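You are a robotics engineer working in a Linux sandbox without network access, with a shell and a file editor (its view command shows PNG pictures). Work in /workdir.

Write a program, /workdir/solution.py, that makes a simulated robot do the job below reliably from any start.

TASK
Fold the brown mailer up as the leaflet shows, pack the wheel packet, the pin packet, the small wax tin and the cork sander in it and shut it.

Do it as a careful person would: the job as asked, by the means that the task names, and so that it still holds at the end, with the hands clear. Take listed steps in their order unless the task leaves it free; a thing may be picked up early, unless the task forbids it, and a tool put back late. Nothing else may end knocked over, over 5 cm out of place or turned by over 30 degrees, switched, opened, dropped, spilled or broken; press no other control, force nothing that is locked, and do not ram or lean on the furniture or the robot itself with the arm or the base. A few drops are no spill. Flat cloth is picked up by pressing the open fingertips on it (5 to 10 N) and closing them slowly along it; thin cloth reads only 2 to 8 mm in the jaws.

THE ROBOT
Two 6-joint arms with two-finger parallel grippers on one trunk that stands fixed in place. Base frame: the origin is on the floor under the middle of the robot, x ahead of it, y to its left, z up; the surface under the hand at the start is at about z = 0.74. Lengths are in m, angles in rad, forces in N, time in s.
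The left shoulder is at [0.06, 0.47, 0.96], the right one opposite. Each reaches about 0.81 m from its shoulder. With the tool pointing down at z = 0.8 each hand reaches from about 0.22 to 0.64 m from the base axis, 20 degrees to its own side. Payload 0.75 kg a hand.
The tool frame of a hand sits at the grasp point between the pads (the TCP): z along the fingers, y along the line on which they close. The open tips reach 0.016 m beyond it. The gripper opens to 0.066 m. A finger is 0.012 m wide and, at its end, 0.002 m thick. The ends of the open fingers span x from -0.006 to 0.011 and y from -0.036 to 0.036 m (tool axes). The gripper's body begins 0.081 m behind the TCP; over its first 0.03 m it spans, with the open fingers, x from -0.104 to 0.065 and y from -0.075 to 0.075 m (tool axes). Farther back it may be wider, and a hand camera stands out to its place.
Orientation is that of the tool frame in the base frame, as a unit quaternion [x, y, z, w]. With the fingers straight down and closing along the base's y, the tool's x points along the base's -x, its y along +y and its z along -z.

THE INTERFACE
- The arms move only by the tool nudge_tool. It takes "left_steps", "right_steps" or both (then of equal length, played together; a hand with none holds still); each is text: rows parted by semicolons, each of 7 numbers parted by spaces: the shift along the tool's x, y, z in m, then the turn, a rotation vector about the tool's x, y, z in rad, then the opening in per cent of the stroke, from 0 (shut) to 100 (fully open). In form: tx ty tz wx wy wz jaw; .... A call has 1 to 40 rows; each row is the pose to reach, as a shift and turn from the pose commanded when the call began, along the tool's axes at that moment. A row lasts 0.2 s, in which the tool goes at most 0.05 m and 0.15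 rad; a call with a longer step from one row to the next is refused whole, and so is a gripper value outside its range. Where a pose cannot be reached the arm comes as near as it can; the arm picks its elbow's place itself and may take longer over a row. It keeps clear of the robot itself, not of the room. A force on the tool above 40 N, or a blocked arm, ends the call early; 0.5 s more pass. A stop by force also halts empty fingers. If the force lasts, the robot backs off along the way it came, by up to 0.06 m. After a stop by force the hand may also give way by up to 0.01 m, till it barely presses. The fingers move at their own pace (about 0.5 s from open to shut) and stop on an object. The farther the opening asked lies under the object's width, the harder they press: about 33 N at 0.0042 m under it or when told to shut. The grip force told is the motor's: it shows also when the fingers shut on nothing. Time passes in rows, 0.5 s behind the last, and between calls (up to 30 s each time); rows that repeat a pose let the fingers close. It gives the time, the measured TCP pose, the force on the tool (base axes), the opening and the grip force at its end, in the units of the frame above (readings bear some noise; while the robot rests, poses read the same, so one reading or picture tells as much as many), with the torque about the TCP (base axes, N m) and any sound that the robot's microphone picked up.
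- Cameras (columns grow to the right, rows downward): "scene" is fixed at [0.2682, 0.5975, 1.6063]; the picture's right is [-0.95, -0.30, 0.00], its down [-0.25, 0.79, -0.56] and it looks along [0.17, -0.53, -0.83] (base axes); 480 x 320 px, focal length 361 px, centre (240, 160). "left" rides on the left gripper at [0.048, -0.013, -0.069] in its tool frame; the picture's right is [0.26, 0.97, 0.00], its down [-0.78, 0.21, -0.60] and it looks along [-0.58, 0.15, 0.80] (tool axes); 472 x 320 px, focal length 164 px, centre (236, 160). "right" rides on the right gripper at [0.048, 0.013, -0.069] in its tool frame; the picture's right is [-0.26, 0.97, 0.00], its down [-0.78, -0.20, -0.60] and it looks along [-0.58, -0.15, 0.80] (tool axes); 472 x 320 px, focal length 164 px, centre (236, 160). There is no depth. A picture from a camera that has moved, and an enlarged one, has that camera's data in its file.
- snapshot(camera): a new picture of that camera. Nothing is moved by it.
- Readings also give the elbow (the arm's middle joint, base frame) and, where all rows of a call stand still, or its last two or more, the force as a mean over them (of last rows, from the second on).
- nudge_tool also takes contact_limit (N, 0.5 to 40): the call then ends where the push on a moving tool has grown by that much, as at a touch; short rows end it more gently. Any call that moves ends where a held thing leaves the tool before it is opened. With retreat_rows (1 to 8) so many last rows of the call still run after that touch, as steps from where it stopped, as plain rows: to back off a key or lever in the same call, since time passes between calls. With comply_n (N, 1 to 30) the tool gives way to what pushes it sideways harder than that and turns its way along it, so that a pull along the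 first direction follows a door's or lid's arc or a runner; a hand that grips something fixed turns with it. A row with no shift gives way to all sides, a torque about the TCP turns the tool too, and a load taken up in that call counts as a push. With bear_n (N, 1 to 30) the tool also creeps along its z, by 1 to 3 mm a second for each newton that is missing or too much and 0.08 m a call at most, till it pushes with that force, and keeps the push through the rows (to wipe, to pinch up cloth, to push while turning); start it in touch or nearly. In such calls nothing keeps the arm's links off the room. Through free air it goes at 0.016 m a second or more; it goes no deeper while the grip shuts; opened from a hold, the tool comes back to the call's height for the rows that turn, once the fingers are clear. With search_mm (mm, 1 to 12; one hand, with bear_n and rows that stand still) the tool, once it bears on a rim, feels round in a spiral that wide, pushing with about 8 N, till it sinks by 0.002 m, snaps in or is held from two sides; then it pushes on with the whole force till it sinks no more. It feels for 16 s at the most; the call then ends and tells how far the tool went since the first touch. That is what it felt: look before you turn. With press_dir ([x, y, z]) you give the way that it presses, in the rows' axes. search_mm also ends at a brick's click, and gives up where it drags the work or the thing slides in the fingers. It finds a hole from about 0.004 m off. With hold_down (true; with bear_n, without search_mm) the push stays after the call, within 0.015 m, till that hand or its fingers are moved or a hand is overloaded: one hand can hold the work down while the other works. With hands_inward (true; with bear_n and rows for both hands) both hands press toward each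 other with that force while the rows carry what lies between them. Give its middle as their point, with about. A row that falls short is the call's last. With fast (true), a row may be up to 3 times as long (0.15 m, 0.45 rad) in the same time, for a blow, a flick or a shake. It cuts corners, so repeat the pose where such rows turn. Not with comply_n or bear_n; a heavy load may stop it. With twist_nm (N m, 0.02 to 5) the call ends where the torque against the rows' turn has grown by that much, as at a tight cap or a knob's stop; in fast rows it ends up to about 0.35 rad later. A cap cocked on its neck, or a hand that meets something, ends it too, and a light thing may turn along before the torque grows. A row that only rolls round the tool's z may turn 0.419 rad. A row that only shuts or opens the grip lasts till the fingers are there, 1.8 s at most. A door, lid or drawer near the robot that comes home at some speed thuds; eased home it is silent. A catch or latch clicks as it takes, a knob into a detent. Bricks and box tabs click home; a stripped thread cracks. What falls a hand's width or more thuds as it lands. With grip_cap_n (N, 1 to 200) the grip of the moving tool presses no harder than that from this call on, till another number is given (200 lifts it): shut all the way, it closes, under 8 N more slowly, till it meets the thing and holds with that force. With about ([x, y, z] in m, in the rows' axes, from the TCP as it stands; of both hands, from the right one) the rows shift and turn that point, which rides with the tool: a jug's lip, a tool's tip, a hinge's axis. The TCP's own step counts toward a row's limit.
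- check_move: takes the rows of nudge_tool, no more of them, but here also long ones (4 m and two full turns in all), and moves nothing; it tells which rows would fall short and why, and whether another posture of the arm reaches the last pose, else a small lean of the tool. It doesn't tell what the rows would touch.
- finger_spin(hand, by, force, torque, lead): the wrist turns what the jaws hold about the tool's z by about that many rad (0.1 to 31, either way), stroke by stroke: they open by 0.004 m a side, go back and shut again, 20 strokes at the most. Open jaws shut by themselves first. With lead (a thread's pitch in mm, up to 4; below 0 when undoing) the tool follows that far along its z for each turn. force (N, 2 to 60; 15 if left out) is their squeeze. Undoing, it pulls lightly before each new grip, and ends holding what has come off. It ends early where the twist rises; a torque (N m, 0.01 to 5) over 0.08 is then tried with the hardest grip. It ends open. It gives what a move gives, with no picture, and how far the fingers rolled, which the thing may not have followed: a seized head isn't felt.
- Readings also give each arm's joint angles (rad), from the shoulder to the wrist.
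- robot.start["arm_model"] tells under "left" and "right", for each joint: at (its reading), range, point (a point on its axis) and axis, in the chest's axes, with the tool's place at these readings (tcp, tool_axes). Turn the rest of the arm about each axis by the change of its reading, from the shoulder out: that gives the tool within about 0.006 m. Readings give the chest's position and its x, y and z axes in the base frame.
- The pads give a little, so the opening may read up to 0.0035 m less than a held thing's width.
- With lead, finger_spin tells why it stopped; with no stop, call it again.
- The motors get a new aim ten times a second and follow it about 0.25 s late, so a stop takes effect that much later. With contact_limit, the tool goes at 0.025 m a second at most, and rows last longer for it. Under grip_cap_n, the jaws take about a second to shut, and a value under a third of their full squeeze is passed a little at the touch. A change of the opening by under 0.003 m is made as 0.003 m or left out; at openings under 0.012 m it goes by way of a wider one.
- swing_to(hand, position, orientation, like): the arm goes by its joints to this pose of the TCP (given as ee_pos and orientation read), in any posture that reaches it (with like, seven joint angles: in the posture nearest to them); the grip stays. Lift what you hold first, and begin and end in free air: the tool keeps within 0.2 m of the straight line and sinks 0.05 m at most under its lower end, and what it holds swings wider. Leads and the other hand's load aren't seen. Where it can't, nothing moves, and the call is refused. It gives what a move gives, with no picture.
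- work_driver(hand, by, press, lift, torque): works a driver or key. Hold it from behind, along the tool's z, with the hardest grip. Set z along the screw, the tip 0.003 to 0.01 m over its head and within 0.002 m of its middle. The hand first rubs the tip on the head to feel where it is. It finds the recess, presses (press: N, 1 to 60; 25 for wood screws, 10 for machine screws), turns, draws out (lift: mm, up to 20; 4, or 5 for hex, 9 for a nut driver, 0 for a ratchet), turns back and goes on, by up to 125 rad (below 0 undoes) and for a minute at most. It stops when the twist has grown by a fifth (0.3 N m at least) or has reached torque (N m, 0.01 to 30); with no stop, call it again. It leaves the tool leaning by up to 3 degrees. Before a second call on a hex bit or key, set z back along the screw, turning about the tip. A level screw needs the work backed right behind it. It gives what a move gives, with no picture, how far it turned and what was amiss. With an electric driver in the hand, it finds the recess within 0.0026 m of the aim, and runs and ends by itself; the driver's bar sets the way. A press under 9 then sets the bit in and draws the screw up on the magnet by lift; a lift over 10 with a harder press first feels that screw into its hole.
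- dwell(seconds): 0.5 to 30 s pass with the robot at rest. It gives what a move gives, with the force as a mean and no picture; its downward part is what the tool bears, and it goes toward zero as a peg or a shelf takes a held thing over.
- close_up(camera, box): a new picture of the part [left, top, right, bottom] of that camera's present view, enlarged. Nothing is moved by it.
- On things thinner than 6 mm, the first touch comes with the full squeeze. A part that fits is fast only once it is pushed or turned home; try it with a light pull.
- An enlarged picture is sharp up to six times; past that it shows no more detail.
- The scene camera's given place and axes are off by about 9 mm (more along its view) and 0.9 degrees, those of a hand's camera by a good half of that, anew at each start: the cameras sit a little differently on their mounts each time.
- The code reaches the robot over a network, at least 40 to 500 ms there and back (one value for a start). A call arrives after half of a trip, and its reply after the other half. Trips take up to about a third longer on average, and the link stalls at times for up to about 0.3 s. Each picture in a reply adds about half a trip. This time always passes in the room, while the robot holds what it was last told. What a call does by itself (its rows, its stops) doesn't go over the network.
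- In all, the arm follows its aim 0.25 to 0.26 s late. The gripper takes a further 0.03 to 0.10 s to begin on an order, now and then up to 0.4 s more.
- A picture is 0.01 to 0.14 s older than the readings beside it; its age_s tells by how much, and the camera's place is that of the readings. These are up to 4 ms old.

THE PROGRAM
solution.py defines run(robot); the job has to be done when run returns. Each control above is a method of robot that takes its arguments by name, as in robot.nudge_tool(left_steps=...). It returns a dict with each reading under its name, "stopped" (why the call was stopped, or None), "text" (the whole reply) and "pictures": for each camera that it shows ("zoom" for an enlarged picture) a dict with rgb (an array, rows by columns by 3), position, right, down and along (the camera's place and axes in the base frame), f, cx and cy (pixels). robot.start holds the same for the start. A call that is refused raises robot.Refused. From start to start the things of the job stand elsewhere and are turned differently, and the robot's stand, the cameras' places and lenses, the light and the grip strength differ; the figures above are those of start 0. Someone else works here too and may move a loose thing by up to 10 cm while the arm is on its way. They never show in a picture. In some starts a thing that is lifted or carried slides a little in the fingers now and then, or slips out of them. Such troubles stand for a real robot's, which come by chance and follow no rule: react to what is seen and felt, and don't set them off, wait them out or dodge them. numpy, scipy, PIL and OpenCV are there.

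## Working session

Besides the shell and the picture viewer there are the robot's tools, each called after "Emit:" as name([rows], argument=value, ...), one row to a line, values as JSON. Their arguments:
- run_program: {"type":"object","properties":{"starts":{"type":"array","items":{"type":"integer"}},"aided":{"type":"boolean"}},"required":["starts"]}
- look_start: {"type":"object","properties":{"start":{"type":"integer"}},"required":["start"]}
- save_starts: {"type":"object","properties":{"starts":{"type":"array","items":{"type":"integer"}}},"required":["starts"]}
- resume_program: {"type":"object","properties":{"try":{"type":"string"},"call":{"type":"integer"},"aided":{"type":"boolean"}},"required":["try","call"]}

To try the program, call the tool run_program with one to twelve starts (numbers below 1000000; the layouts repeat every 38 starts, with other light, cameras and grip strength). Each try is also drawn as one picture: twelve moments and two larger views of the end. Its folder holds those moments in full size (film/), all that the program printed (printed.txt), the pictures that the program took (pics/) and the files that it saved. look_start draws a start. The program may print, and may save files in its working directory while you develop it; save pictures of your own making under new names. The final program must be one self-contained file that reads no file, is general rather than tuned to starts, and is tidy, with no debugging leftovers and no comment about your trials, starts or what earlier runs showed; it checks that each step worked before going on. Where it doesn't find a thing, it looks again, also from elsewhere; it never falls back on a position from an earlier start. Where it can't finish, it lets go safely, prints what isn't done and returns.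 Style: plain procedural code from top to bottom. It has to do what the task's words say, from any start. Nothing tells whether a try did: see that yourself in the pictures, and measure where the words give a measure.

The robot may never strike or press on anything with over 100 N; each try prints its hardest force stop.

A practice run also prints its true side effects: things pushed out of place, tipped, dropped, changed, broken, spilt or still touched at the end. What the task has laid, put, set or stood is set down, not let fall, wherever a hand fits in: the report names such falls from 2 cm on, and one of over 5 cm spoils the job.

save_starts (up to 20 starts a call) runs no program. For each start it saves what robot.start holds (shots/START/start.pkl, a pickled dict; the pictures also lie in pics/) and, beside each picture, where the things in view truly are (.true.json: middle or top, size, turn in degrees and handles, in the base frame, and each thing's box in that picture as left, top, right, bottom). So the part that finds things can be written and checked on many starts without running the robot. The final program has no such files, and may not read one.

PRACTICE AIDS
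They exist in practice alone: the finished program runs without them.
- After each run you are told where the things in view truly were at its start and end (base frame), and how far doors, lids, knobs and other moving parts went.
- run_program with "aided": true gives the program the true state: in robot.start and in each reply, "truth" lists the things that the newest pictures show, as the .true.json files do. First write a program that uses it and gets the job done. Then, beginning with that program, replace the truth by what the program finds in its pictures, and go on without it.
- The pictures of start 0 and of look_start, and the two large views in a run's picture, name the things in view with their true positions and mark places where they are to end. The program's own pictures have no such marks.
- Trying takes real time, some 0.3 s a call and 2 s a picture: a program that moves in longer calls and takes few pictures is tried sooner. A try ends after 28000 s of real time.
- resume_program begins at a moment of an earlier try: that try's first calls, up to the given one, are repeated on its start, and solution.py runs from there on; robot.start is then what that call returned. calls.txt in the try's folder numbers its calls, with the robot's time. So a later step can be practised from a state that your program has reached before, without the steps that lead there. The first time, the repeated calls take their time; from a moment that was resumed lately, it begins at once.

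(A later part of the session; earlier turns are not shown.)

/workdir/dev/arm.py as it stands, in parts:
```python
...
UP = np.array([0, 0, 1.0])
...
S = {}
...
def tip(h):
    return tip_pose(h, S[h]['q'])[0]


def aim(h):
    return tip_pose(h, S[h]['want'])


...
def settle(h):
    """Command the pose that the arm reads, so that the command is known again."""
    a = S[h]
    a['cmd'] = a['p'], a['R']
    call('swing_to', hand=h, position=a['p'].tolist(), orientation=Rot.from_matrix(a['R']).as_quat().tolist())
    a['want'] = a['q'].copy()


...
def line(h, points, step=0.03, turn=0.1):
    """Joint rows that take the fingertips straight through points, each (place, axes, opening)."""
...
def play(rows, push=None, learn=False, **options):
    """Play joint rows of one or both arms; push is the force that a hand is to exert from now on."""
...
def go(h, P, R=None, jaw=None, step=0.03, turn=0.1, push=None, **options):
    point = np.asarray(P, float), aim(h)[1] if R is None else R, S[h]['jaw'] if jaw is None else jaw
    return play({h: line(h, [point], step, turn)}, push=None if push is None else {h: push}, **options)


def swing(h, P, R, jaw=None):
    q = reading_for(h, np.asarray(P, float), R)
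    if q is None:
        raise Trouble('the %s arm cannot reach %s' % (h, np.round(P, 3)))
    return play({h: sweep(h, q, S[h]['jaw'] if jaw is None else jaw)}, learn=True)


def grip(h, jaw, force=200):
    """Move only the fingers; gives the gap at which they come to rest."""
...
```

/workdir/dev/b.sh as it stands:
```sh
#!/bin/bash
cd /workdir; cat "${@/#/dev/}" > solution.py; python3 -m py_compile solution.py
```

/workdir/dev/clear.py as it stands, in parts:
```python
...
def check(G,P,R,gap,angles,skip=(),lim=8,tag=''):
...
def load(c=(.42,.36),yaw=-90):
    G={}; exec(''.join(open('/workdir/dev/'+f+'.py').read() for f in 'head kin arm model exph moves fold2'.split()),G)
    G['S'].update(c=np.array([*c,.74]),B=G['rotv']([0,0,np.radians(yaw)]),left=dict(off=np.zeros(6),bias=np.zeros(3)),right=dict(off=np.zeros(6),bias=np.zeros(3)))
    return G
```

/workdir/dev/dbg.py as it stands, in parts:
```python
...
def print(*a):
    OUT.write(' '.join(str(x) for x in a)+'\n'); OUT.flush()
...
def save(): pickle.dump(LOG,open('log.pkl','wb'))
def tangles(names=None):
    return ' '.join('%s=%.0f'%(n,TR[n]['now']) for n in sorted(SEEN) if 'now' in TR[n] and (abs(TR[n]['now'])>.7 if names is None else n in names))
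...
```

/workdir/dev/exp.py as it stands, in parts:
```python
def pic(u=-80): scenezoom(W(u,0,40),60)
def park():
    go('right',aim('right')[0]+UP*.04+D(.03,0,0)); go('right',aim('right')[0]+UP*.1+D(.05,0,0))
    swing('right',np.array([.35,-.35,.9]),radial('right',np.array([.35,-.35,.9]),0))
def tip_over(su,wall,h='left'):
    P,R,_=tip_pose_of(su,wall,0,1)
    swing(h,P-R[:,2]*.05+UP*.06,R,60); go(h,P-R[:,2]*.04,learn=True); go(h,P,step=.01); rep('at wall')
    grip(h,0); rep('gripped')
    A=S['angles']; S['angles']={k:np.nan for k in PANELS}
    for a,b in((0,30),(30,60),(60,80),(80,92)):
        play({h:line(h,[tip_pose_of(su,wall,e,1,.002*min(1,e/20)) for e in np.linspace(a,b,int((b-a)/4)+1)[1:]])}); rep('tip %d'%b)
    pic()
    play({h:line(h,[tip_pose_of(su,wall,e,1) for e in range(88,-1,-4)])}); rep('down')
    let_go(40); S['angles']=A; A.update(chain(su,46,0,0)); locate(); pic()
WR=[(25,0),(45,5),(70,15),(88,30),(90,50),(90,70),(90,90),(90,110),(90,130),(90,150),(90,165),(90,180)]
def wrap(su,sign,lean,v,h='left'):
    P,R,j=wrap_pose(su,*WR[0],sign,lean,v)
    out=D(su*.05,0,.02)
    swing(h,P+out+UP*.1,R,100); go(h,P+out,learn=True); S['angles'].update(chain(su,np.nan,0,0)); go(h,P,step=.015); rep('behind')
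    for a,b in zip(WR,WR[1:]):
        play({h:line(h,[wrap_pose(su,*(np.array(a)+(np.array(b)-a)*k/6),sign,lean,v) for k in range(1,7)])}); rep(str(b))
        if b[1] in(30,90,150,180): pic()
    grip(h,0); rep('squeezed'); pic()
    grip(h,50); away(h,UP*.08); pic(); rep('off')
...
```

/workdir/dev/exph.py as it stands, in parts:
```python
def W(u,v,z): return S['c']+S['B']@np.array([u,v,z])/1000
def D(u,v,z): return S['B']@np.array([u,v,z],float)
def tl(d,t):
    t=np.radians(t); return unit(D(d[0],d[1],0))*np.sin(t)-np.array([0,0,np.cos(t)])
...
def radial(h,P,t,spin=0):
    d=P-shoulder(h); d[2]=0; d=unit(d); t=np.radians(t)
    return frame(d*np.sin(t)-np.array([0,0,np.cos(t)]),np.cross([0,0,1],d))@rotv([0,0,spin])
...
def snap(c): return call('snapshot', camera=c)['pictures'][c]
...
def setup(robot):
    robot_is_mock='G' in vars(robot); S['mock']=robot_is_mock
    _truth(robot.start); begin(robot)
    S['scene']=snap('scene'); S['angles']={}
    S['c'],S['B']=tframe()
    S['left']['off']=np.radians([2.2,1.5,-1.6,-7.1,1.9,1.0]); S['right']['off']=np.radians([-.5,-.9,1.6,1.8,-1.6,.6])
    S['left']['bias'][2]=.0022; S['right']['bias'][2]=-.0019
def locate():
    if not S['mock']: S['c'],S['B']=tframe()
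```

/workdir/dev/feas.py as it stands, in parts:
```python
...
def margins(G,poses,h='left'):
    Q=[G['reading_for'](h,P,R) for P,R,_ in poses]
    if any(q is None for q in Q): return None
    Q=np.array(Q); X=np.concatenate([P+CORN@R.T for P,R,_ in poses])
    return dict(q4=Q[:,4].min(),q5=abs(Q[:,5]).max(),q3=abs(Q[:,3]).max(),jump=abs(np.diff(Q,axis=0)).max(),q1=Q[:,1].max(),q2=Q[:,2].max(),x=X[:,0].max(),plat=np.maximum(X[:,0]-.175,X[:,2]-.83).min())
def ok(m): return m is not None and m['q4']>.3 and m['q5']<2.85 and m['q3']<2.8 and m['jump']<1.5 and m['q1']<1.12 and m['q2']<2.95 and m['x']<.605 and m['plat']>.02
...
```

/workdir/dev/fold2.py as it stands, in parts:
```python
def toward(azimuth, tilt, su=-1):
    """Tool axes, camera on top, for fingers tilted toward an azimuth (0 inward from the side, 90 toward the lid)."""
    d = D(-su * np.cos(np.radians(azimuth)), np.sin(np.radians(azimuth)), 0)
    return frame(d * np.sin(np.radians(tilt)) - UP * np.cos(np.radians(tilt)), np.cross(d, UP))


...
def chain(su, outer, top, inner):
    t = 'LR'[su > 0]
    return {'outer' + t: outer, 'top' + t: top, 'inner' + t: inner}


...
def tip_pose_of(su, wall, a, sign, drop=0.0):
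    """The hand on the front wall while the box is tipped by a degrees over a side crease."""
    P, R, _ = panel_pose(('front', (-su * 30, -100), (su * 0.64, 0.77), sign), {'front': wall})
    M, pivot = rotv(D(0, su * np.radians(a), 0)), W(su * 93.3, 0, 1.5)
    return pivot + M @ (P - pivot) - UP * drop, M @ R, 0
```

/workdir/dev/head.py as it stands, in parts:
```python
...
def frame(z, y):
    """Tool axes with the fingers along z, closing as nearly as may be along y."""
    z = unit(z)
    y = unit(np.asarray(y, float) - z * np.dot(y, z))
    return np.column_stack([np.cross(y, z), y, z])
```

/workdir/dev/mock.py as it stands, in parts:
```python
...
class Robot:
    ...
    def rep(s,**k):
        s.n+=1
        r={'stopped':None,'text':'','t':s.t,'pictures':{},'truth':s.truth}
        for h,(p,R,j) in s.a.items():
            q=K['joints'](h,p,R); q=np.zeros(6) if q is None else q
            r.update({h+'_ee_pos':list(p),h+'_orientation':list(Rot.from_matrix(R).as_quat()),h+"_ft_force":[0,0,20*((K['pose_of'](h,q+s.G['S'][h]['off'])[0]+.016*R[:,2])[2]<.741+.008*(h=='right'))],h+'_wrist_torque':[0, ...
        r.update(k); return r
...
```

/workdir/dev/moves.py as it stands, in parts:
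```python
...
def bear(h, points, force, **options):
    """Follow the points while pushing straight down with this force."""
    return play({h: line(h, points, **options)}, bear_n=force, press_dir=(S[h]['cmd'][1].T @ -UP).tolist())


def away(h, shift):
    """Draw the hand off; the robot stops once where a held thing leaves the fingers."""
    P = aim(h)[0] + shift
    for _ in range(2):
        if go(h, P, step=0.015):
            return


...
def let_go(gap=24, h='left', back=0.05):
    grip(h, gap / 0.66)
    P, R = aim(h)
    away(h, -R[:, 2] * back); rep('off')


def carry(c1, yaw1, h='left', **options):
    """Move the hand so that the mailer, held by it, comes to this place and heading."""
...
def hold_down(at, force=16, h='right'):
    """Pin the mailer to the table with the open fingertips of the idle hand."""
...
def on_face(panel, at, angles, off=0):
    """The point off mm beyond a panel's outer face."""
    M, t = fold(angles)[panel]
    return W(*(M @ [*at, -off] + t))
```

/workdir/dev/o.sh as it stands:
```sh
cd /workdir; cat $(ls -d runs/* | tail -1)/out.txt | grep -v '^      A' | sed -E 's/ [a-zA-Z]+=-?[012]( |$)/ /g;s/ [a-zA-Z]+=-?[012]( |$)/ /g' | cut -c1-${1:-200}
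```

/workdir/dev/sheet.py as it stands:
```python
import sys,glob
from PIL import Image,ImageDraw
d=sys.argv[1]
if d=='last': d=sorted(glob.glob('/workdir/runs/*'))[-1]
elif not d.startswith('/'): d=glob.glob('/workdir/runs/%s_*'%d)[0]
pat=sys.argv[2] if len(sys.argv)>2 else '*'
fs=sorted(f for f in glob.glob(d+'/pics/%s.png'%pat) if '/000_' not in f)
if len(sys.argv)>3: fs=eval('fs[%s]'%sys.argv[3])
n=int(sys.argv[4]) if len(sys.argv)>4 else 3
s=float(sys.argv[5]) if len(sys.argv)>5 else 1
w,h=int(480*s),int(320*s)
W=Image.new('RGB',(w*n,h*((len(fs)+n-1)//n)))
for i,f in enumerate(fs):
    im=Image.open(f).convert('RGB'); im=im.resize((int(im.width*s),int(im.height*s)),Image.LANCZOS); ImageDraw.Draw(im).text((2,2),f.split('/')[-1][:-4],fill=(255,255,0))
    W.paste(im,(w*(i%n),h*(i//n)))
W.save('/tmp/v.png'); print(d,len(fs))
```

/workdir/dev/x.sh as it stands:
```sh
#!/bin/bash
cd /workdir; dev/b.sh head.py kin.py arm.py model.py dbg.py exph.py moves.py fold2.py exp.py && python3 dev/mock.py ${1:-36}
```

Emit:
resume_program(try="046_start36", call=273, aided=true)

```text
start 36: the program ran to its end; ended at 487 s after 15 calls; force stops 0; side effects: post box right inner is still touched; picture: runs/047_start36/film.png
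truly, at the start (base frame, m): brown mailer middle [0.33, 0.13, 0.741], turned -84.0 degrees; wheel packet middle [0.423, -0.206, 0.765], turned -6.0 degrees; brown mailer inside top [0.334, 0.13, 0.743], turned -84.0 degrees; pin packet middle [0.421, -0.278, 0.765], turned 7.0 degrees; small wax tin middle [0.329, -0.206, 0.765], turned -90.0 degrees; cork sander middle [0.329, -0.278, 0.765], turned -12.0 degrees; goods board middle [0.375, -0.24, 0.748], turned -90.0 degrees; brown mailer right outer wall middle [0.343, 0.008, 0.741], turned to -0.0 degrees (shut 90.0, open 0.0); brown mailer right back ear middle [0.426, 0.024, 0.741], turned to 0.0 degrees (shut 90.0, open 0.0); brown mailer back wall middle [0.416, 0.139, 0.741], turned to -0.0 degrees (shut 90.0, open 0.0); brown mailer right wall top middle [0.346, -0.024, 0.741], turned to 0.0 degrees (shut 90.0, open 0.0); brown mailer right front ear middle [0.258, 0.007, 0.741], turned to -0.0 degrees (shut 90.0, open 0.0); brown mailer front wall middle [0.246, 0.121, 0.741], turned to 0.0 degrees (shut 90.0, open 0.0); brown mailer right inner wall middle [0.35, -0.056, 0.741], turned to 0.0 degrees (shut 90.0, open 0.0); brown mailer right lid wing middle [0.51, 0.045, 0.741], turned to 0.0 degrees (shut 90.0, open 0.0); brown mailer lid middle [0.499, 0.147, 0.741], turned to -0.0 degrees (shut 90.0, open 0.0)
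truly, at the end (base frame, m): brown mailer middle [0.431, 0.308, 0.742], turned -107.0 degrees; wheel packet middle [0.423, -0.206, 0.765], turned -6.0 degrees; brown mailer inside top [0.435, 0.307, 0.743], turned -107.0 degrees; pin packet middle [0.421, -0.278, 0.765], turned 7.0 degrees; small wax tin middle [0.329, -0.206, 0.765], turned -90.0 degrees; cork sander middle [0.329, -0.278, 0.765], turned -12.0 degrees; brown mailer right inner wall middle [0.377, 0.129, 0.741], turned to 0.2 degrees (shut 90.0, open 0.0); brown mailer left inner wall middle [0.456, 0.392, 0.804], turned to 68.3 degrees (shut 90.0, open 0.0); brown mailer right wall top middle [0.386, 0.16, 0.741], turned to -0.1 degrees (shut 90.0, open 0.0); brown mailer left wall top middle [0.464, 0.42, 0.798], turned to 38.8 degrees (shut 90.0, open 0.0); brown mailer left outer wall middle [0.461, 0.409, 0.768], turned to 65.6 degrees (shut 90.0, open 0.0); brown mailer left back ear middle [0.491, 0.386, 0.772], turned to 85.4 degrees (shut 90.0, open 0.0); brown mailer left front ear middle [0.424, 0.406, 0.772], turned to 87.2 degrees (shut 90.0, open 0.0); brown mailer left lid wing middle [0.529, 0.387, 0.854], turned to 0.9 degrees (shut 90.0, open 0.0); brown mailer right outer wall middle [0.396, 0.191, 0.742], turned to -0.2 degrees (shut 90.0, open 0.0); brown mailer right back ear middle [0.459, 0.18, 0.769], turned to -9.2 degrees (shut 90.0, open 0.0)
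truly, parts that move: brown mailer right outer wall turns from 90 (shut) to 0 (open) degrees: -0 at the start, -0.2 to 4 on the way, -0.2 at the end; brown mailer right back ear turns from 90 (shut) to 0 (open) degrees: 0 at the start, -9.2 to 0 on the way, -9.2 at the end; brown mailer back wall turns from 90 (shut) to 0 (open) degrees: -0 at the start, -0 to 79.4 on the way, 79.4 at the end; brown mailer right wall top turns from 90 (shut) to 0 (open) degrees: 0 at the start, -0.3 to 1.1 on the way, -0.1 at the end; brown mailer right front ear turns from 90 (shut) to 0 (open) degrees: -0 at the start, -20.9 to -0 on the way, -20.8 at the end; brown mailer front wall turns from 90 (shut) to 0 (open) degrees: 0 at the start, 0 to 84.6 on the way, 84 at the end; brown mailer right inner wall turns from 90 (shut) to 0 (open) degrees: 0 at the start, 0 to 0.8 on the way, 0.2 at the end; brown mailer right lid wing turns from 90 (shut) to 0 (open) degrees: 0 at the start, 0 to 0.9 on the way, 0.9 at the end
```

```bash
cd /workdir; dev/o.sh; python3 dev/sheet.py last '*zoom*' -2: 2 1.2
```

```text
#4 start l [-93.5  -0.9  29.8] F [ 0. -2.  9.] g8.3 | box [0. 0. 1.] -106.0 0 earBL=90 earBR=-9 earFL=90 innerL=114 outerL=90 topL=66 
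#5 cap l [-93.5  -0.9  29.9] F [-0. -1.  9.] g8.8 | box [0. 0. 1.] -106.0 0 earBL=90 earBR=-9 earFL=90 innerL=114 outerL=90 topL=66 
#6 bear 10 l [-93.4   2.8  27.9] F [-0. -5.  9.] g8.8 | box [-1.  2.  1.] -106.0 0 earBL=90 earBR=-9 earFL=90 innerL=114 outerL=90 topL=66 
#8 bear 18 l [-92.9   7.1  14.9] F [-2. -2. 12.] g9.1 | box [-1.  3.  1.] -106.0 0 earBL=90 earBR=-9 earFL=90 earFR=-21 innerL=114 outerL=90 topL=66
#10 bear 26 l [-91.6  10.4   2. ] F [ -3. -11.  24.] g9.0 | box [-0.  5.  1.] -107.0 0 earBL=90 earBR=-9 earFL=90 earFR=-21 innerL=113 outerL=90 topL=67
#15 off l [-91.3   9.6  80.8] F [ 0. -1. -4.] g33.0 | box [-0.  5. 12.] -107.0 5 earBL=86 earBR=-9 earFL=87 earFR=-21 innerL=71 outerL=75 outerR=3 
/workdir/runs/047_start36 2
```

```bash
cd /workdir/dev
python3 - <<'E'
s=open('exp_wrap.py').read()
i=s.index('def run')
s=s[:i].replace("((0,30),(30,60),(60,80),(80,92))","((0,40),(40,80))").replace("for e in range(88,-1,-4)])}); rep('down')","for e in range(76,-1,-4)])}); play({h:line(h,[tip_pose_of(su,a,0,1) for a in (wall+2,wall+4)])}); rep('down')").replace("A.update(chain(su,46,0,0))","A.update(chain(su,38,0,0))")
s=s.replace("        if b[1] in(30,90,150,180): pic()\n","")
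s+='''def nudge_back(su,h='left'):
    R=toward(-45,45,su)
    P=lambda a,off=4.5: on_face('back',(su*78,98),{'back':a},off)
    swing(h,P(75,25)-R[:,2]*.06+UP*.06,R,0); go(h,P(75,25)-R[:,2]*.04,learn=True); go(h,P(75,12),step=.015,learn=True); rep('behind')
    play({h:line(h,[(P(a),R,0) for a in range(75,98,2)])}); rep('nudged')
    play({h:line(h,[(P(a),R,0) for a in range(95,74,-2)]+[(P(75,20),R,0)])}); go(h,P(75,25)-R[:,2]*.07); rep('off'); S['angles']['back']=86
def run(robot):
    setup(robot)
    try:
        S['angles']={'back':75,'front':81,'earBL':83,'earFL':87}
        swing('left',W(-200,0,180),toward(0,30))
        nudge_back(-1); pic()
        swing('left',W(-200,0,180),toward(0,30))
        park(); locate()
        tip_over(-1,88)
        go('left',aim('left')[0]+UP*.08); swing('left',W(-150,-30,200),radial('left',W(-150,-30,200),0))
        hold_down((188,0)); locate(); pic(); rep('start')
        wrap(-1,-1,17,-10)
    except Trouble as e: print('TROUBLE',e)
    finally:
        save()
'''
open('exp.py','w').write(s)
E
cd ..; BOX=.423,.308,-106 dev/x.sh
```

```text
ok 36 5 calls 4 s
```

```bash
cd /workdir; cat /tmp/mock/out.txt; sed -i "s/R=toward(-45,45,su)/R=toward(-35,42,su)/" dev/exp.py;  BOX=.423,.308,-106 dev/x.sh; cat /tmp/mock/out.txt | tail -1 | cut -c1-100
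```

```text
TROUBLE the left arm cannot reach [0.571 0.378 0.877]
ok 36 5 calls 4 s
TROUBLE the left arm cannot reach [0.565 0.383 0.879]
```

```bash
cd /workdir; python3 - <<'E'
s=open('dev/exp.py').read()
s=s.replace("swing(h,P(75,25)-R[:,2]*.06+UP*.06,R,0); go(h,P(75,25)-R[:,2]*.04,learn=True); go(h,P(75,12),step=.015,learn=True)","swing(h,P(75,15)+D(su*.09,-.02,.07),R,0); go(h,P(75,15)+D(su*.05,0,.01),learn=True); go(h,P(75,12),step=.015,learn=True)")
s=s.replace("+[(P(75,20),R,0)])}); go(h,P(75,25)-R[:,2]*.07)","+[(P(75,15),R,0)])}); go(h,P(75,15)+D(su*.05,0,.01)); go(h,P(75,15)+D(su*.09,-.02,.07))")
open('dev/exp.py','w').write(s)
E
BOX=.423,.308,-106 dev/x.sh; cat /tmp/mock/out.txt | tail -1 | cut -c1-100
```

```text
call 8 left nudge_back>go f+/wingL=0 cam/lid=2 cam/flap=3 [0.55 0.37 0.82] [-0.   1.   0.9  0.6  1.8  0.7]
call 9 left nudge_back cam/lid=0 f+/wingL=0 cam/flap=0 f-/lid=0 [0.53 0.37 0.82] [-0.   0.9  1.1  0.6  1.7  0.6]
call 10 left nudge_back f-/lid=0 f+/wingL=0 cam/lid=0 [0.55 0.36 0.8 ] [-0.   1.1  0.8  0.6  1.8  0.7]
call 11 left nudge_back>go cam/wingL=0 [0.56 0.41 0.81] [-0.1  1.2  0.6  0.6  1.9  0.6]
call 18 left tip_over>swing lump/flap=0 [0.35 0.28 0.89] [ 0.8  0.4  1.8 -0.3  1.4 -0.5]
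call 22 left tip_over>grip f-/front=0 [0.34 0.29 0.79] [ 0.8  0.5  1.9 -0.5  1.1 -0.6]
call 23 left tip_over>grip f-/front=0 [0.34 0.29 0.79] [ 0.8  0.5  1.9 -0.5  1.1 -0.6]
call 53 left wrap lump/flap=2 [0.44 0.4  0.8 ] [ 0.1  0.3  2.2  0.6  0.3 -0.6]
call 54 left wrap lump/lid=1 lump/flap=1 f+/earFL=2 lump/wingL=4 [0.43 0.4  0.79] [ 0.2  0.3  2.2  0.2  0.3 -0.2]
call 55 left wrap lump/lid=0 lump/flap=3 f+/earFL=2 lump/wingL=0 [0.44 0.4  0.78] [ 0.1  0.3  2.2  0.2  0.2 -0.2]
call 56 left wrap lump/lid=0 f+/earFL=2 lump/wingL=0 lump/flap=4 [0.44 0.41 0.78] [ 0.1  0.3  2.2  0.2  0.2 -0.2]
call 57 left wrap>grip lump/lid=0 lump/flap=4 f+/earFL=0 lump/wingL=0 [0.44 0.41 0.78] [ 0.1  0.3  2.2  0.2  0.2 -0.2]
ok 36 62 calls 106 s
#62 off l [-90.4  -9.7 100.1] F [0. 0. 0.] g33.0 | box [0. 0. 1.] -106.0 0 back=20 earBL=20 earBR=20
```

```bash
cd /workdir; python3 - <<'E'
s=open('dev/exp.py').read()
i=s.index('def nudge_back'); j=s.index('def run')
s=s[:i]+'''def nudge_back(su,h='left'):
    R=toward(0,50,su); w='wing'+'LR'[su>0]
    P=lambda a,off=5: on_face(w,(su*112,175),{'back':min(a,92),'lid':max(0,a-84)*.6},off)
    swing(h,P(72,14)+D(su*.07,0,.05),R,0); go(h,P(72,14),step=.015,learn=True); rep('behind')
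    S['angles']['back']=np.nan
    play({h:line(h,[(P(a),R,0) for a in range(74,102,2)])}); rep('nudged')
    play({h:line(h,[(P(a),R,0) for a in range(98,76,-2)])}); go(h,aim(h)[0]+D(su*.07,0,.05)); rep('off'); S['angles']['back']=87
'''+s[j:]
s=s.replace("    let_go(40); S['angles']=A","    carry((.41,.31),-122); rep('carried')\n    let_go(40); S['angles']=A").replace("wrap(-1,-1,17,-10)","wrap(-1,1,12,-8)")
s=s.replace("P,R,_=tip_pose_of(su,wall,0,1)\n    swing(h,P-R[:,2]*.05+UP*.06,R,60)","P,R,_=tip_pose_of(su,wall,0,1)\n    swing(h,W(su*60,-90,170),radial(h,W(su*60,-90,170),0,-1.5),60)\n    swing(h,P-R[:,2]*.05+UP*.06,R,60)")
open('dev/exp.py','w').write(s)
s=open('dev/feas.py').read()
s=s.replace("x=X[:,0].max()","x=(X[:,0]-.4*(X[:,2]-.74)).max()")
open('dev/feas.py','w').write(s)
E
BOX=.423,.308,-106 dev/x.sh; cat /tmp/mock/out.txt | tail -1 | cut -c1-100
```

```text
call 21 left tip_over>grip f-/front=0 [0.34 0.29 0.79] [ 0.8  0.5  1.9 -0.5  1.1 -0.6]
call 22 left tip_over>grip f-/front=0 [0.34 0.29 0.79] [ 0.8  0.5  1.9 -0.5  1.1 -0.6]
call 53 left wrap f-/earFL=3 [0.44 0.39 0.79] [0.1 0.4 2.1 0.3 0.4 2.6]
call 54 left wrap f-/earFL=1 [0.45 0.4  0.78] [0.1 0.4 2.1 0.3 0.4 2.6]
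call 55 left wrap f-/earFL=2 [0.45 0.4  0.78] [0.1 0.4 2.1 0.3 0.4 2.6]
call 56 left wrap>grip f-/earFL=0 [0.45 0.4  0.78] [0.1 0.4 2.1 0.3 0.4 2.6]
call 57 left wrap>grip f-/earFL=0 [0.45 0.4  0.78] [0.1 0.4 2.1 0.3 0.4 2.6]
ok 36 61 calls 108 s
#61 off l [-90.5  -7.4 101.4] F [0. 0. 0.] g33.0 | box [-5. 12.  1.] -106.0 0 back=20 earBL=20 earBR
```

Emit:
resume_program(try="041_start36", call=215, aided=true)

```text
start 36: the program ran to its end; ended at 495 s after 63 calls; force stops 0; side effects: post box right inner is still touched; picture: runs/048_start36/film.png
truly, at the start (base frame, m): brown mailer middle [0.33, 0.13, 0.741], turned -84.0 degrees; wheel packet middle [0.423, -0.206, 0.765], turned -6.0 degrees; brown mailer inside top [0.334, 0.13, 0.743], turned -84.0 degrees; pin packet middle [0.421, -0.278, 0.765], turned 7.0 degrees; small wax tin middle [0.329, -0.206, 0.765], turned -90.0 degrees; cork sander middle [0.329, -0.278, 0.765], turned -12.0 degrees; goods board middle [0.375, -0.24, 0.748], turned -90.0 degrees; brown mailer right outer wall middle [0.343, 0.008, 0.741], turned to -0.0 degrees (shut 90.0, open 0.0); brown mailer right back ear middle [0.426, 0.024, 0.741], turned to 0.0 degrees (shut 90.0, open 0.0); brown mailer back wall middle [0.416, 0.139, 0.741], turned to -0.0 degrees (shut 90.0, open 0.0); brown mailer right wall top middle [0.346, -0.024, 0.741], turned to 0.0 degrees (shut 90.0, open 0.0); brown mailer right front ear middle [0.258, 0.007, 0.741], turned to -0.0 degrees (shut 90.0, open 0.0); brown mailer front wall middle [0.246, 0.121, 0.741], turned to 0.0 degrees (shut 90.0, open 0.0); brown mailer right inner wall middle [0.35, -0.056, 0.741], turned to 0.0 degrees (shut 90.0, open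 0.0); brown mailer right lid wing middle [0.51, 0.045, 0.741], turned to 0.0 degrees (shut 90.0, open 0.0); brown mailer lid middle [0.499, 0.147, 0.741], turned to -0.0 degrees (shut 90.0, open 0.0)
truly, at the end (base frame, m): brown mailer middle [0.416, 0.311, 0.742], turned -123.0 degrees; wheel packet middle [0.423, -0.206, 0.765], turned -6.0 degrees; brown mailer inside top [0.419, 0.309, 0.743], turned -123.0 degrees; pin packet middle [0.421, -0.278, 0.765], turned 7.0 degrees; small wax tin middle [0.329, -0.206, 0.765], turned -90.0 degrees; cork sander middle [0.329, -0.278, 0.765], turned -12.0 degrees; brown mailer right inner wall middle [0.314, 0.154, 0.741], turned to 0.4 degrees (shut 90.0, open 0.0); brown mailer right wall top middle [0.332, 0.181, 0.741], turned to -0.2 degrees (shut 90.0, open 0.0); brown mailer left inner wall middle [0.471, 0.397, 0.806], turned to 59.9 degrees (shut 90.0, open 0.0); brown mailer right outer wall middle [0.349, 0.208, 0.742], turned to -0.2 degrees (shut 90.0, open 0.0); brown mailer left lid wing middle [0.53, 0.36, 0.855], turned to 1.4 degrees (shut 90.0, open 0.0); brown mailer left wall top middle [0.485, 0.419, 0.791], turned to 43.3 degrees (shut 90.0, open 0.0); brown mailer left front ear middle [0.438, 0.405, 0.77], turned to 87.1 degrees (shut 90.0, open 0.0); brown mailer right back ear middle [0.407, 0.18, 0.769], turned to -9.6 degrees (shut 90.0, open 0.0); brown mailer left outer wall middle [0.476, 0.404, 0.764], turned to 51.9 degrees (shut 90.0, open 0.0); brown mailer left back ear middle [0.496, 0.369, 0.772], turned to 83.3 degrees (shut 90.0, open 0.0)
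truly, parts that move: brown mailer right outer wall turns from 90 (shut) to 0 (open) degrees: -0 at the start, -0.2 to 3.6 on the way, -0.2 at the end; brown mailer right back ear turns from 90 (shut) to 0 (open) degrees: 0 at the start, -9.7 to 0 on the way, -9.6 at the end; brown mailer back wall turns from 90 (shut) to 0 (open) degrees: -0 at the start, -0 to 84.6 on the way, 79.7 at the end; brown mailer right wall top turns from 90 (shut) to 0 (open) degrees: 0 at the start, -0.3 to 0 on the way, -0.2 at the end; brown mailer right front ear turns from 90 (shut) to 0 (open) degrees: -0 at the start, -20.9 to -0 on the way, -20.8 at the end; brown mailer front wall turns from 90 (shut) to 0 (open) degrees: 0 at the start, 0 to 91.2 on the way, 88.2 at the end; brown mailer right inner wall turns from 90 (shut) to 0 (open) degrees: 0 at the start, 0 to 0.4 on the way, 0.4 at the end; brown mailer right lid wing turns from 90 (shut) to 0 (open) degrees: 0 at the start, 0 to 0.9 on the way, 0.9 at the end
```

```bash
cd /workdir; dev/o.sh | sed -E 's/ ear.R=-?[0-9]+//g'; python3 dev/sheet.py last '*zoom*' -4: 2 1.2
```

```text
#7 behind l [-112.1  109.2  112. ] F [-5. 10. -2.] g0.0 | box [0. 0. 1.] -106.0 0 earBL=83 
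#8 nudged l [-112.7   49.6  118.9] F [-4.  9. -2.] g0.0 | box [ 0. -1.  2.] -105.0 0 earBL=83 earFL=87 lid=4 wingL=5
#10 off l [-183.    86.4  164. ] F [ 5. -9.  1.] g0.0 | box [-1. -1.  2.] -105.0 0 earBL=83 
#20 at wall l [ 29.3 -57.3  45.7] F [1. 1. 2.] g40.0 | box [0. 0. 1.] -105.0 0 back=85 earBL=83 earFL=87 front=81 
#22 gripped l [ 28.2 -56.7  45.3] F [2. 1. 5.] g2.7 | box [-1.  3.  1.] -105.0 0 back=83 earBL=83 earFL=87 front=86 
#23 tip 40 l [-25.9 -57.8 114.8] F [2. 6. 0.] g2.5 | box [-22.   0.  61.] -106.0 34 back=83 earBL=83 earFL=87 front=87 
#24 tip 80 l [-114.   -56.6  131. ] F [ 2. -5.  3.] g2.5 | box [-75.   4.  92.] -108.0 72 back=82 earFL=88 front=89 outerL=72 
#27 down l [ 31.  -54.9  45.6] F [-3. -5.  4.] g2.7 | box [2. 1. 2.] -105.0 0 back=80 earFL=86 front=91 
#28 carried l [ 32.2 -52.5  47.3] F [ 2.  5. -3.] g2.5 | box [2. 2. 2.] -122.0 0 back=80 earFL=86 front=91 
#30 off l [ 64.4 -53.7  82.9] F [-2. -1. -4.] g39.5 | box [3. 3. 1.] -122.0 0 back=80 earFL=86 front=89 
#42 held r [182.9  -0.6   7. ] F [ 3.  1. 13.] g65.9 | box [-4. -0.  2.] -122.0 0 wingR=1
#43 start l [-145.1  -27.8  206.3] F [-1.  1. -1.] g39.5 | box [0. 0. 2.] -122.0 0 wingR=1
#46 behind l [-212.4   -5.    21.6] F [-8.  4. -3.] g65.5 | box [-1.  1.  2.] -123.0 0 earBL=82 earFL=86 outerL=34 
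#47 (45, 5) l [-188.    -5.9   55.3] F [-8.  5. -2.] g65.5 | box [-1.  1.  4.] -123.0 2 earBL=82 earFL=86 outerL=50 
#48 (70, 15) l [-135.7   -6.5   87.9] F [-6.  5. -3.] g44.2 | box [-1.  1.  6.] -123.0 3 earBL=86 earFL=88 innerL=3 outerL=74 outerR=3 topL=4 
#49 (88, 30) l [-91.7  -6.4  91.9] F [-7.  4. -2.] g36.0 | box [-1.  1.  7.] -123.0 3 earBL=90 earFL=90 innerL=12 outerL=90 outerR=3 topL=14 
#50 (90, 50) l [-82.1  -6.6  78.7] F [-7.  4. -0.] g48.0 | box [-1.  1.  7.] -123.0 4 earBL=91 earFL=90 innerL=13 outerL=90 outerR=4 topL=38 
#51 (90, 70) l [-78.5  -5.6  67.2] F [-8.  4. -1.] g53.9 | box [-1.  1.  2.] -123.0 0 earBL=92 earFL=91 innerL=12 outerL=90 topL=50 
#52 (90, 90) l [-76.2  -4.7  58.9] F [-7.  3.  2.] g54.5 | box [-1.  1.  1.] -123.0 0 earBL=94 earFL=91 front=88 innerL=13 outerL=90 topL=64 
#53 (90, 110) l [-76.4  -3.7  49.8] F [-5.  4.  1.] g48.9 | box [-1.  1.  1.] -123.0 0 earBL=95 earFL=91 front=88 innerL=24 outerL=90 topL=74 
#54 (90, 130) l [-78.5  -3.9  41.9] F [-6.  4.  2.] g41.0 | box [-1.  0.  1.] -122.0 0 earBL=96 earFL=91 front=88 innerL=40 outerL=90 topL=78
move cut short: stopped in row 6 (left hand): the held thing left the tool; the commanded pose is now the measured one
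#55 (90, 150) l [-84.1  -3.2  33.1] F [-0. -0.  1.] g29.3 | box [-1.  0.  2.] -122.0 0 earBL=94 earFL=90 front=88 innerL=67 outerL=90 topL=77
move cut short: stopped in row 6 (left hand): the held thing left the tool; the commanded pose is now the measured one
#56 (90, 165) l [-89.9  -1.5  31.9] F [-0.  1.  0.] g19.6 | box [-1.  2.  2.] -123.0 0 earBL=89 earFL=89 front=88 innerL=86 outerL=89 topL=74
#57 (90, 180) l [-93.4   0.3  31.4] F [ 2. -4.  7.] g12.5 | box [-2.  3.  1.] -123.0 0 earBL=89 earFL=90 front=88 innerL=100 outerL=89 topL=73
#59 squeezed l [-94.6   0.6  31.6] F [ 2. -4.  7.] g8.5 | box [-2.  3.  1.] -123.0 0 earBL=90 earFL=90 innerL=111 outerL=90 topL=69 
#63 off l [-90.1  -4.7 106.4] F [ 0. -1. -4.] g32.5 | box [-2.  2.  2.] -123.0 0 earBL=83 earFL=87 innerL=60 outerL=52 topL=43 
/workdir/runs/048_start36 4
```

View /tmp/v.png

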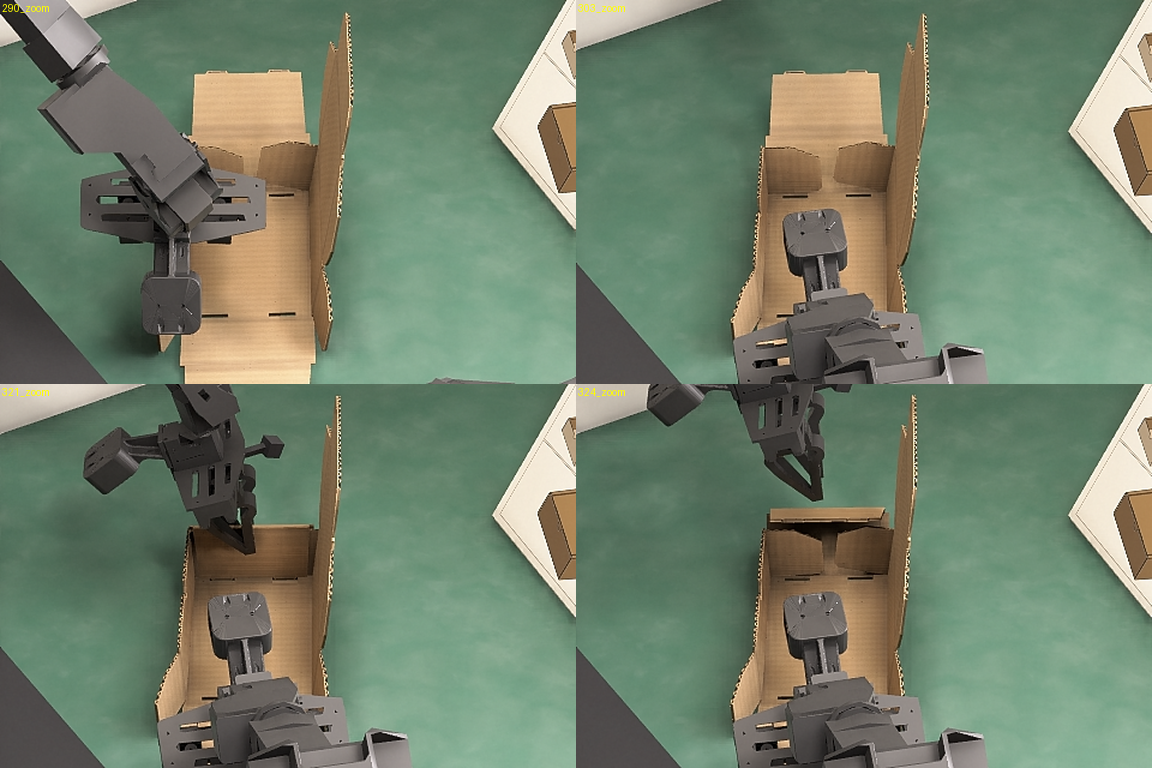

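```bash
cd /workdir
cp dev/exp.py dev/exp_wrap.py; tail -9 runs/048_start36/calls.txt; python3 - <<'E'
s=open('dev/exp.py').read()
i=s.index('def run')
s=s[:i]+'''def run(robot):
    setup(robot)
    try:
        S['angles']={'back':80,'front':88,'earBL':90,'earFL':90,**chain(-1,90,np.nan,0)}
        h='right'; R=toward(10,58,1)
        P=lambda a,off=5: on_face('wingR',(108,170),{'back':min(a,92),'lid':max(0,a-84)*.6},off)
        go(h,aim(h)[0]+UP*.04+D(.03,0,0)); swing(h,P(76,14)+D(.07,0,.02),R,0); go(h,P(76,14),step=.015); 
        S['angles']['back']=np.nan
        play({h:line(h,[(P(a),R,0) for a in range(78,104,2)])}); look('nudged')
        h='left'
        go(h,aim(h)[0]-UP*.004,step=.001); look('down')
        for cap,f in ((4,12),(10,18),(200,32)):
            grip(h,0,cap); look('cap %d'%cap)
            z=tip(h)[2]
            for k in range(5):
                bear(h,[(*aim(h),0)]*2,f)
                if tip(h)[2]<z-.004: break
            settle(h); look('bear')
        grip(h,50); away(h,UP*.08); look('off')
    except Trouble as e: print('TROUBLE',e)
    finally:
        save()
def look(t):
    snap('left'); a=tangles(['back','front']); pic(); rep(t); print('   ',a)
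'''
open('dev/exp.py','w').write(s)
E
BOX=.416,.311,-123 dev/x.sh; cat /tmp/mock/out.txt | tail -1 | cut -c1-100
```

```text
270 484.5 s nudge_tool
271 487.1 s nudge_tool
272 489.5 s nudge_tool
273 490.6 s nudge_tool
274 491.4 s nudge_tool
275 491.6 s close_up
276 492.8 s nudge_tool
277 494.7 s nudge_tool
278 494.9 s close_up
call 8 right go f-/wingR=0 [0.43 0.16 0.86] [ 1.1  1.   0.9 -0.9  0.3 -2.1]
ok 36 49 calls 39 s
    back=20 front=20
```

Emit:
resume_program(try="048_start36", call=272, aided=true)

```text
start 36: the program crashed; ended at 522 s after 33 calls; force stops 0; side effects: post box left side is still touched; post box left inner is still touched; post box right dust is still touched; picture: runs/049_start36/film.png
truly, at the start (base frame, m): brown mailer middle [0.33, 0.13, 0.741], turned -84.0 degrees; wheel packet middle [0.423, -0.206, 0.765], turned -6.0 degrees; brown mailer inside top [0.334, 0.13, 0.743], turned -84.0 degrees; pin packet middle [0.421, -0.278, 0.765], turned 7.0 degrees; small wax tin middle [0.329, -0.206, 0.765], turned -90.0 degrees; cork sander middle [0.329, -0.278, 0.765], turned -12.0 degrees; goods board middle [0.375, -0.24, 0.748], turned -90.0 degrees; brown mailer right outer wall middle [0.343, 0.008, 0.741], turned to -0.0 degrees (shut 90.0, open 0.0); brown mailer right back ear middle [0.426, 0.024, 0.741], turned to 0.0 degrees (shut 90.0, open 0.0); brown mailer back wall middle [0.416, 0.139, 0.741], turned to -0.0 degrees (shut 90.0, open 0.0); brown mailer right wall top middle [0.346, -0.024, 0.741], turned to 0.0 degrees (shut 90.0, open 0.0); brown mailer right front ear middle [0.258, 0.007, 0.741], turned to -0.0 degrees (shut 90.0, open 0.0); brown mailer front wall middle [0.246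, 0.121, 0.741], turned to 0.0 degrees (shut 90.0, open 0.0); brown mailer right inner wall middle [0.35, -0.056, 0.741], turned to 0.0 degrees (shut 90.0, open 0.0); brown mailer right lid wing middle [0.51, 0.045, 0.741], turned to 0.0 degrees (shut 90.0, open 0.0); brown mailer lid middle [0.499, 0.147, 0.741], turned to -0.0 degrees (shut 90.0, open 0.0)
truly, at the end (base frame, m): brown mailer middle [0.408, 0.315, 0.741], turned -129.0 degrees; wheel packet middle [0.423, -0.206, 0.765], turned -6.0 degrees; brown mailer inside top [0.411, 0.312, 0.743], turned -129.0 degrees; pin packet middle [0.421, -0.278, 0.765], turned 7.0 degrees; small wax tin middle [0.329, -0.206, 0.765], turned -90.0 degrees; cork sander middle [0.329, -0.278, 0.765], turned -12.0 degrees; brown mailer left inner wall middle [0.462, 0.383, 0.773], turned to 110.7 degrees (shut 90.0, open 0.0); brown mailer left outer wall middle [0.466, 0.387, 0.771], turned to 90.0 degrees (shut 90.0, open 0.0); brown mailer right lid wing middle [0.383, 0.203, 0.855], turned to 3.3 degrees (shut 90.0, open 0.0); brown mailer left wall top middle [0.464, 0.385, 0.801], turned to 69.4 degrees (shut 90.0, open 0.0); brown mailer left front ear middle [0.439, 0.405, 0.77], turned to 89.6 degrees (shut 90.0, open 0.0); brown mailer right back ear middle [0.383, 0.188, 0.769], turned to -9.6 degrees (shut 90.0, open 0.0); brown mailer left lid wing middle [0.512, 0.363, 0.855], turned to 1.2 degrees (shut 90.0, open 0.0); brown mailer front wall middle [0.363, 0.35, 0.77], turned to 88.2 degrees (shut 90.0, open 0.0); brown mailer back wall middle [0.452, 0.28, 0.771], turned to 91.5 degrees (shut 90.0, open 0.0); brown mailer lid middle [0.448, 0.282, 0.854], turned to 2.1 degrees (shut 90.0, open 0.0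)
truly, parts that move: brown mailer right outer wall turns from 90 (shut) to 0 (open) degrees: -0 at the start, -0 to 3.6 on the way, -0 at the end; brown mailer right back ear turns from 90 (shut) to 0 (open) degrees: 0 at the start, -9.7 to 0 on the way, -9.6 at the end; brown mailer back wall turns from 90 (shut) to 0 (open) degrees: -0 at the start, -0 to 91.5 on the way, 91.5 at the end; brown mailer right wall top turns from 90 (shut) to 0 (open) degrees: 0 at the start, -0.3 to 0 on the way, -0.2 at the end; brown mailer right front ear turns from 90 (shut) to 0 (open) degrees: -0 at the start, -20.9 to -0 on the way, -20.8 at the end; brown mailer front wall turns from 90 (shut) to 0 (open) degrees: 0 at the start, 0 to 91.2 on the way, 88.2 at the end; brown mailer right inner wall turns from 90 (shut) to 0 (open) degrees: 0 at the start, 0 to 0.3 on the way, 0.2 at the end; brown mailer right lid wing turns from 90 (shut) to 0 (open) degrees: 0 at the start, 0 to 9.9 on the way, 3.3 at the end
Traceback (most recent call last):
  File "solution.py", line 607, in run
    bear(h,[(*aim(h),0)]*2,f)
    ~~~~^^^^^^^^^^^^^^^^^^^^^
  File "solution.py", line 377, in bear
    return play({h: line(h, points, **options)}, bear_n=force, press_dir=(S[h]['cmd'][1].T @ -UP).tolist())
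  File "solution.py", line 211, in play
    r = call('nudge_tool', **text, **options)
  File "solution.py", line 314, in call
    r=note_readings(getattr(S['robot'], name)(**args)); _truth(r); S['t']=r.get('t',S.get('t',0))
                    ~~~~~~~~~~~~~~~~~~~~~~~~~^^^^^^^^
Refused: 32 is not a number from 1 to 30
```

```bash
cd /workdir; dev/o.sh | sed -E 's/ ear.R=-?[0-9]+//g'; python3 dev/sheet.py last '*' -4: 2 1.2
```

```text
#11 nudged l [-91.8  -3.7  31.3] F [-1. -0.  7.] g11.6 | box [ 1. -2.  2.] -124.0 0 back=92 earBL=90 earFL=90 front=88 innerL=105 outerL=90 topL=70 wingR=10
    back=92 front=88
#14 down l [-92.8  -2.6  29.2] F [-1.  2.  3.] g12.7 | box [-0. -9.  2.] -129.0 0 back=92 earBL=90 earFL=90 front=88 innerL=107 outerL=90 topL=69 
    back=92 front=88
#17 cap 4 l [-92.9  -2.5  29. ] F [-1.  1.  4.] g11.8 | box [-0. -9.  1.] -129.0 0 back=92 earBL=90 earFL=90 front=88 innerL=108 outerL=90 topL=70 
    back=92 front=88
#21 bear l [-92.2  -3.3  24. ] F [-1.  1.  4.] g11.9 | box [ 0. -9.  1.] -129.0 0 back=92 earBL=90 earFL=90 front=88 innerL=109 outerL=90 topL=69 wingR=3
    back=92 front=88
#25 cap 10 l [-92.3  -3.5  23.9] F [-0.  0.  5.] g10.2 | box [ 0. -9.  1.] -129.0 0 back=92 earBL=90 earFL=90 front=88 innerL=111 outerL=90 topL=69 wingR=3
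    back=92 front=88
#29 bear l [-92.3  -2.1  19.2] F [ 0. -1.  9.] g10.1 | box [ 0. -9.  1.] -129.0 0 back=92 earBL=90 earFL=90 front=88 innerL=111 outerL=90 topL=69 wingR=3
    back=92 front=88
#32 cap 200 l [-92.3  -2.1  19.2] F [-1. -1.  8.] g9.7 | box [ 0. -9.  1.] -129.0 0 back=92 earBL=90 earFL=90 front=88 innerL=111 outerL=90 topL=69 wingR=3
    back=92 front=88
/workdir/runs/049_start36 4
```

View /tmp/v.png

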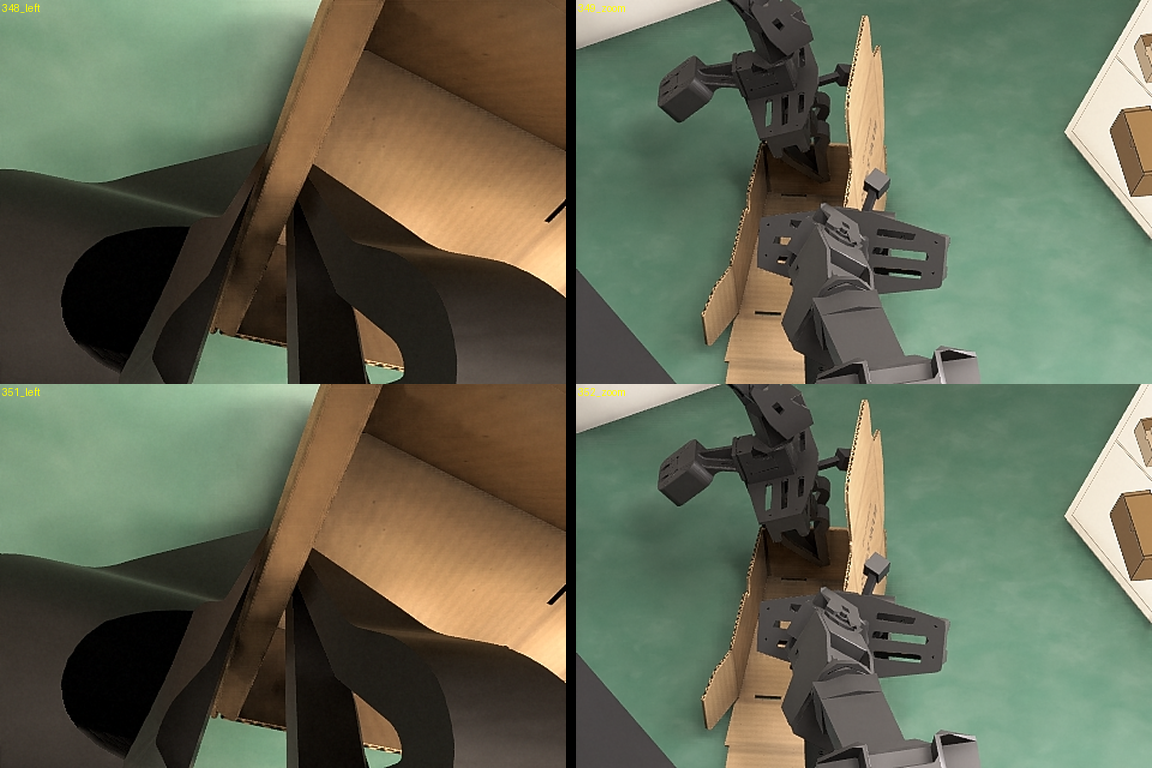

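```bash
cd /workdir
tail -3 runs/049_start36/calls.txt; python3 - <<'E'
s=open('dev/exp.py').read()
i=s.index('def run'); j=s.index('def look')
s=s[:i]+'''def run(robot):
    setup(robot)
    try:
        S['angles']={'back':91,'front':88,'earBL':90,'earFL':90,**chain(-1,90,69,111)}
        h='left'
        grip(h,17,6); look('loose')
        u=(S['B'].T@(tip(h)-S['c']))[0]*1000
        pose=lambda v,z,a:(W(u,v,z),frame(tl((0,1),a),D(1,0,0)*np.sign(aim(h)[1][:,1]@D(1,0,0))),S[h]['jaw'])
        play({h:line(h,[pose(20,25,20),pose(38,20,45)],step=.004,turn=.02)}); look('leaning')
        grip(h,0,7); look('cap')
        for k in range(6):
            bear(h,[(*aim(h),0)]*4,(12,12,18,18,26,26)[k]); look('bear')
        settle(h)
        grip(h,50); away(h,UP*.08); look('off')
    except Trouble as e: print('TROUBLE',e)
    finally:
        save()
'''+s[j:]
s=s.replace("snap('left'); a=tangles(['back','front']); pic(); rep(t); print('   ',a)","pic(); rep(t)")
open('dev/exp.py','w').write(s)
E
cat > /tmp/c.py <<'E'
import sys; sys.path.insert(0,'/workdir/dev')
from feas import *
G=load((.408,.315),-129); W,D,tl,frame=[G[k] for k in 'W D tl frame'.split()]
A={'back':91,'front':88,'earBL':90,'earFL':90,**G['chain'](-1,90,69,111)}
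for v,z,a in((-2,19,12),(20,25,20),(26,23,28),(32,22,36),(38,20,45),(38,12,45)):
    R=frame(tl((0,1),a),D(-1,0,0)); R=R if R[:,0]@D(0,1,0)>0 else frame(tl((0,1),a),D(1,0,0))
    check(G,W(-90,v,z),R,10,A,skip=['outerL','innerL','earBL','earFL'],tag=(v,z,a),lim=10)
E
python3 /tmp/c.py; dev/b.sh head.py kin.py arm.py model.py dbg.py exph.py moves.py fold2.py exp.py
```

```text
302 520.7 s nudge_tool
303 520.9 s snapshot
304 521.1 s close_up
(-2, 19, 12) q [0.1 0.4 2.  0.2 0.5 2.4] f+/topL 5 f-/topL 5
(20, 25, 20) q [0.1 0.4 2.  0.5 0.4 2.2] f+/topL 5 f-/topL 4 cam/wingL 4
(26, 23, 28) q [0.1 0.4 2.1 1.  0.3 1.6] f+/topL 5 f-/topL 4
(32, 22, 36) q [0.1 0.5 2.2 1.7 0.3 0.9] f+/topL 5 f-/topL 5
(38, 20, 45) q [0.  0.5 2.2 2.1 0.5 0.5] f+/topL 5 f-/topL 5 rail/outerL 10 rail/topL 6 rail/innerL 7
(38, 12, 45) q [0.  0.6 2.2 2.2 0.5 0.4] f+/table 8 f+/base 5 f+/topL 6 f-/table 8 f-/base 5 f-/topL 6 rail/outerL 2 rail/topL 0 rail/innerL 0 rail/earFL 4
```

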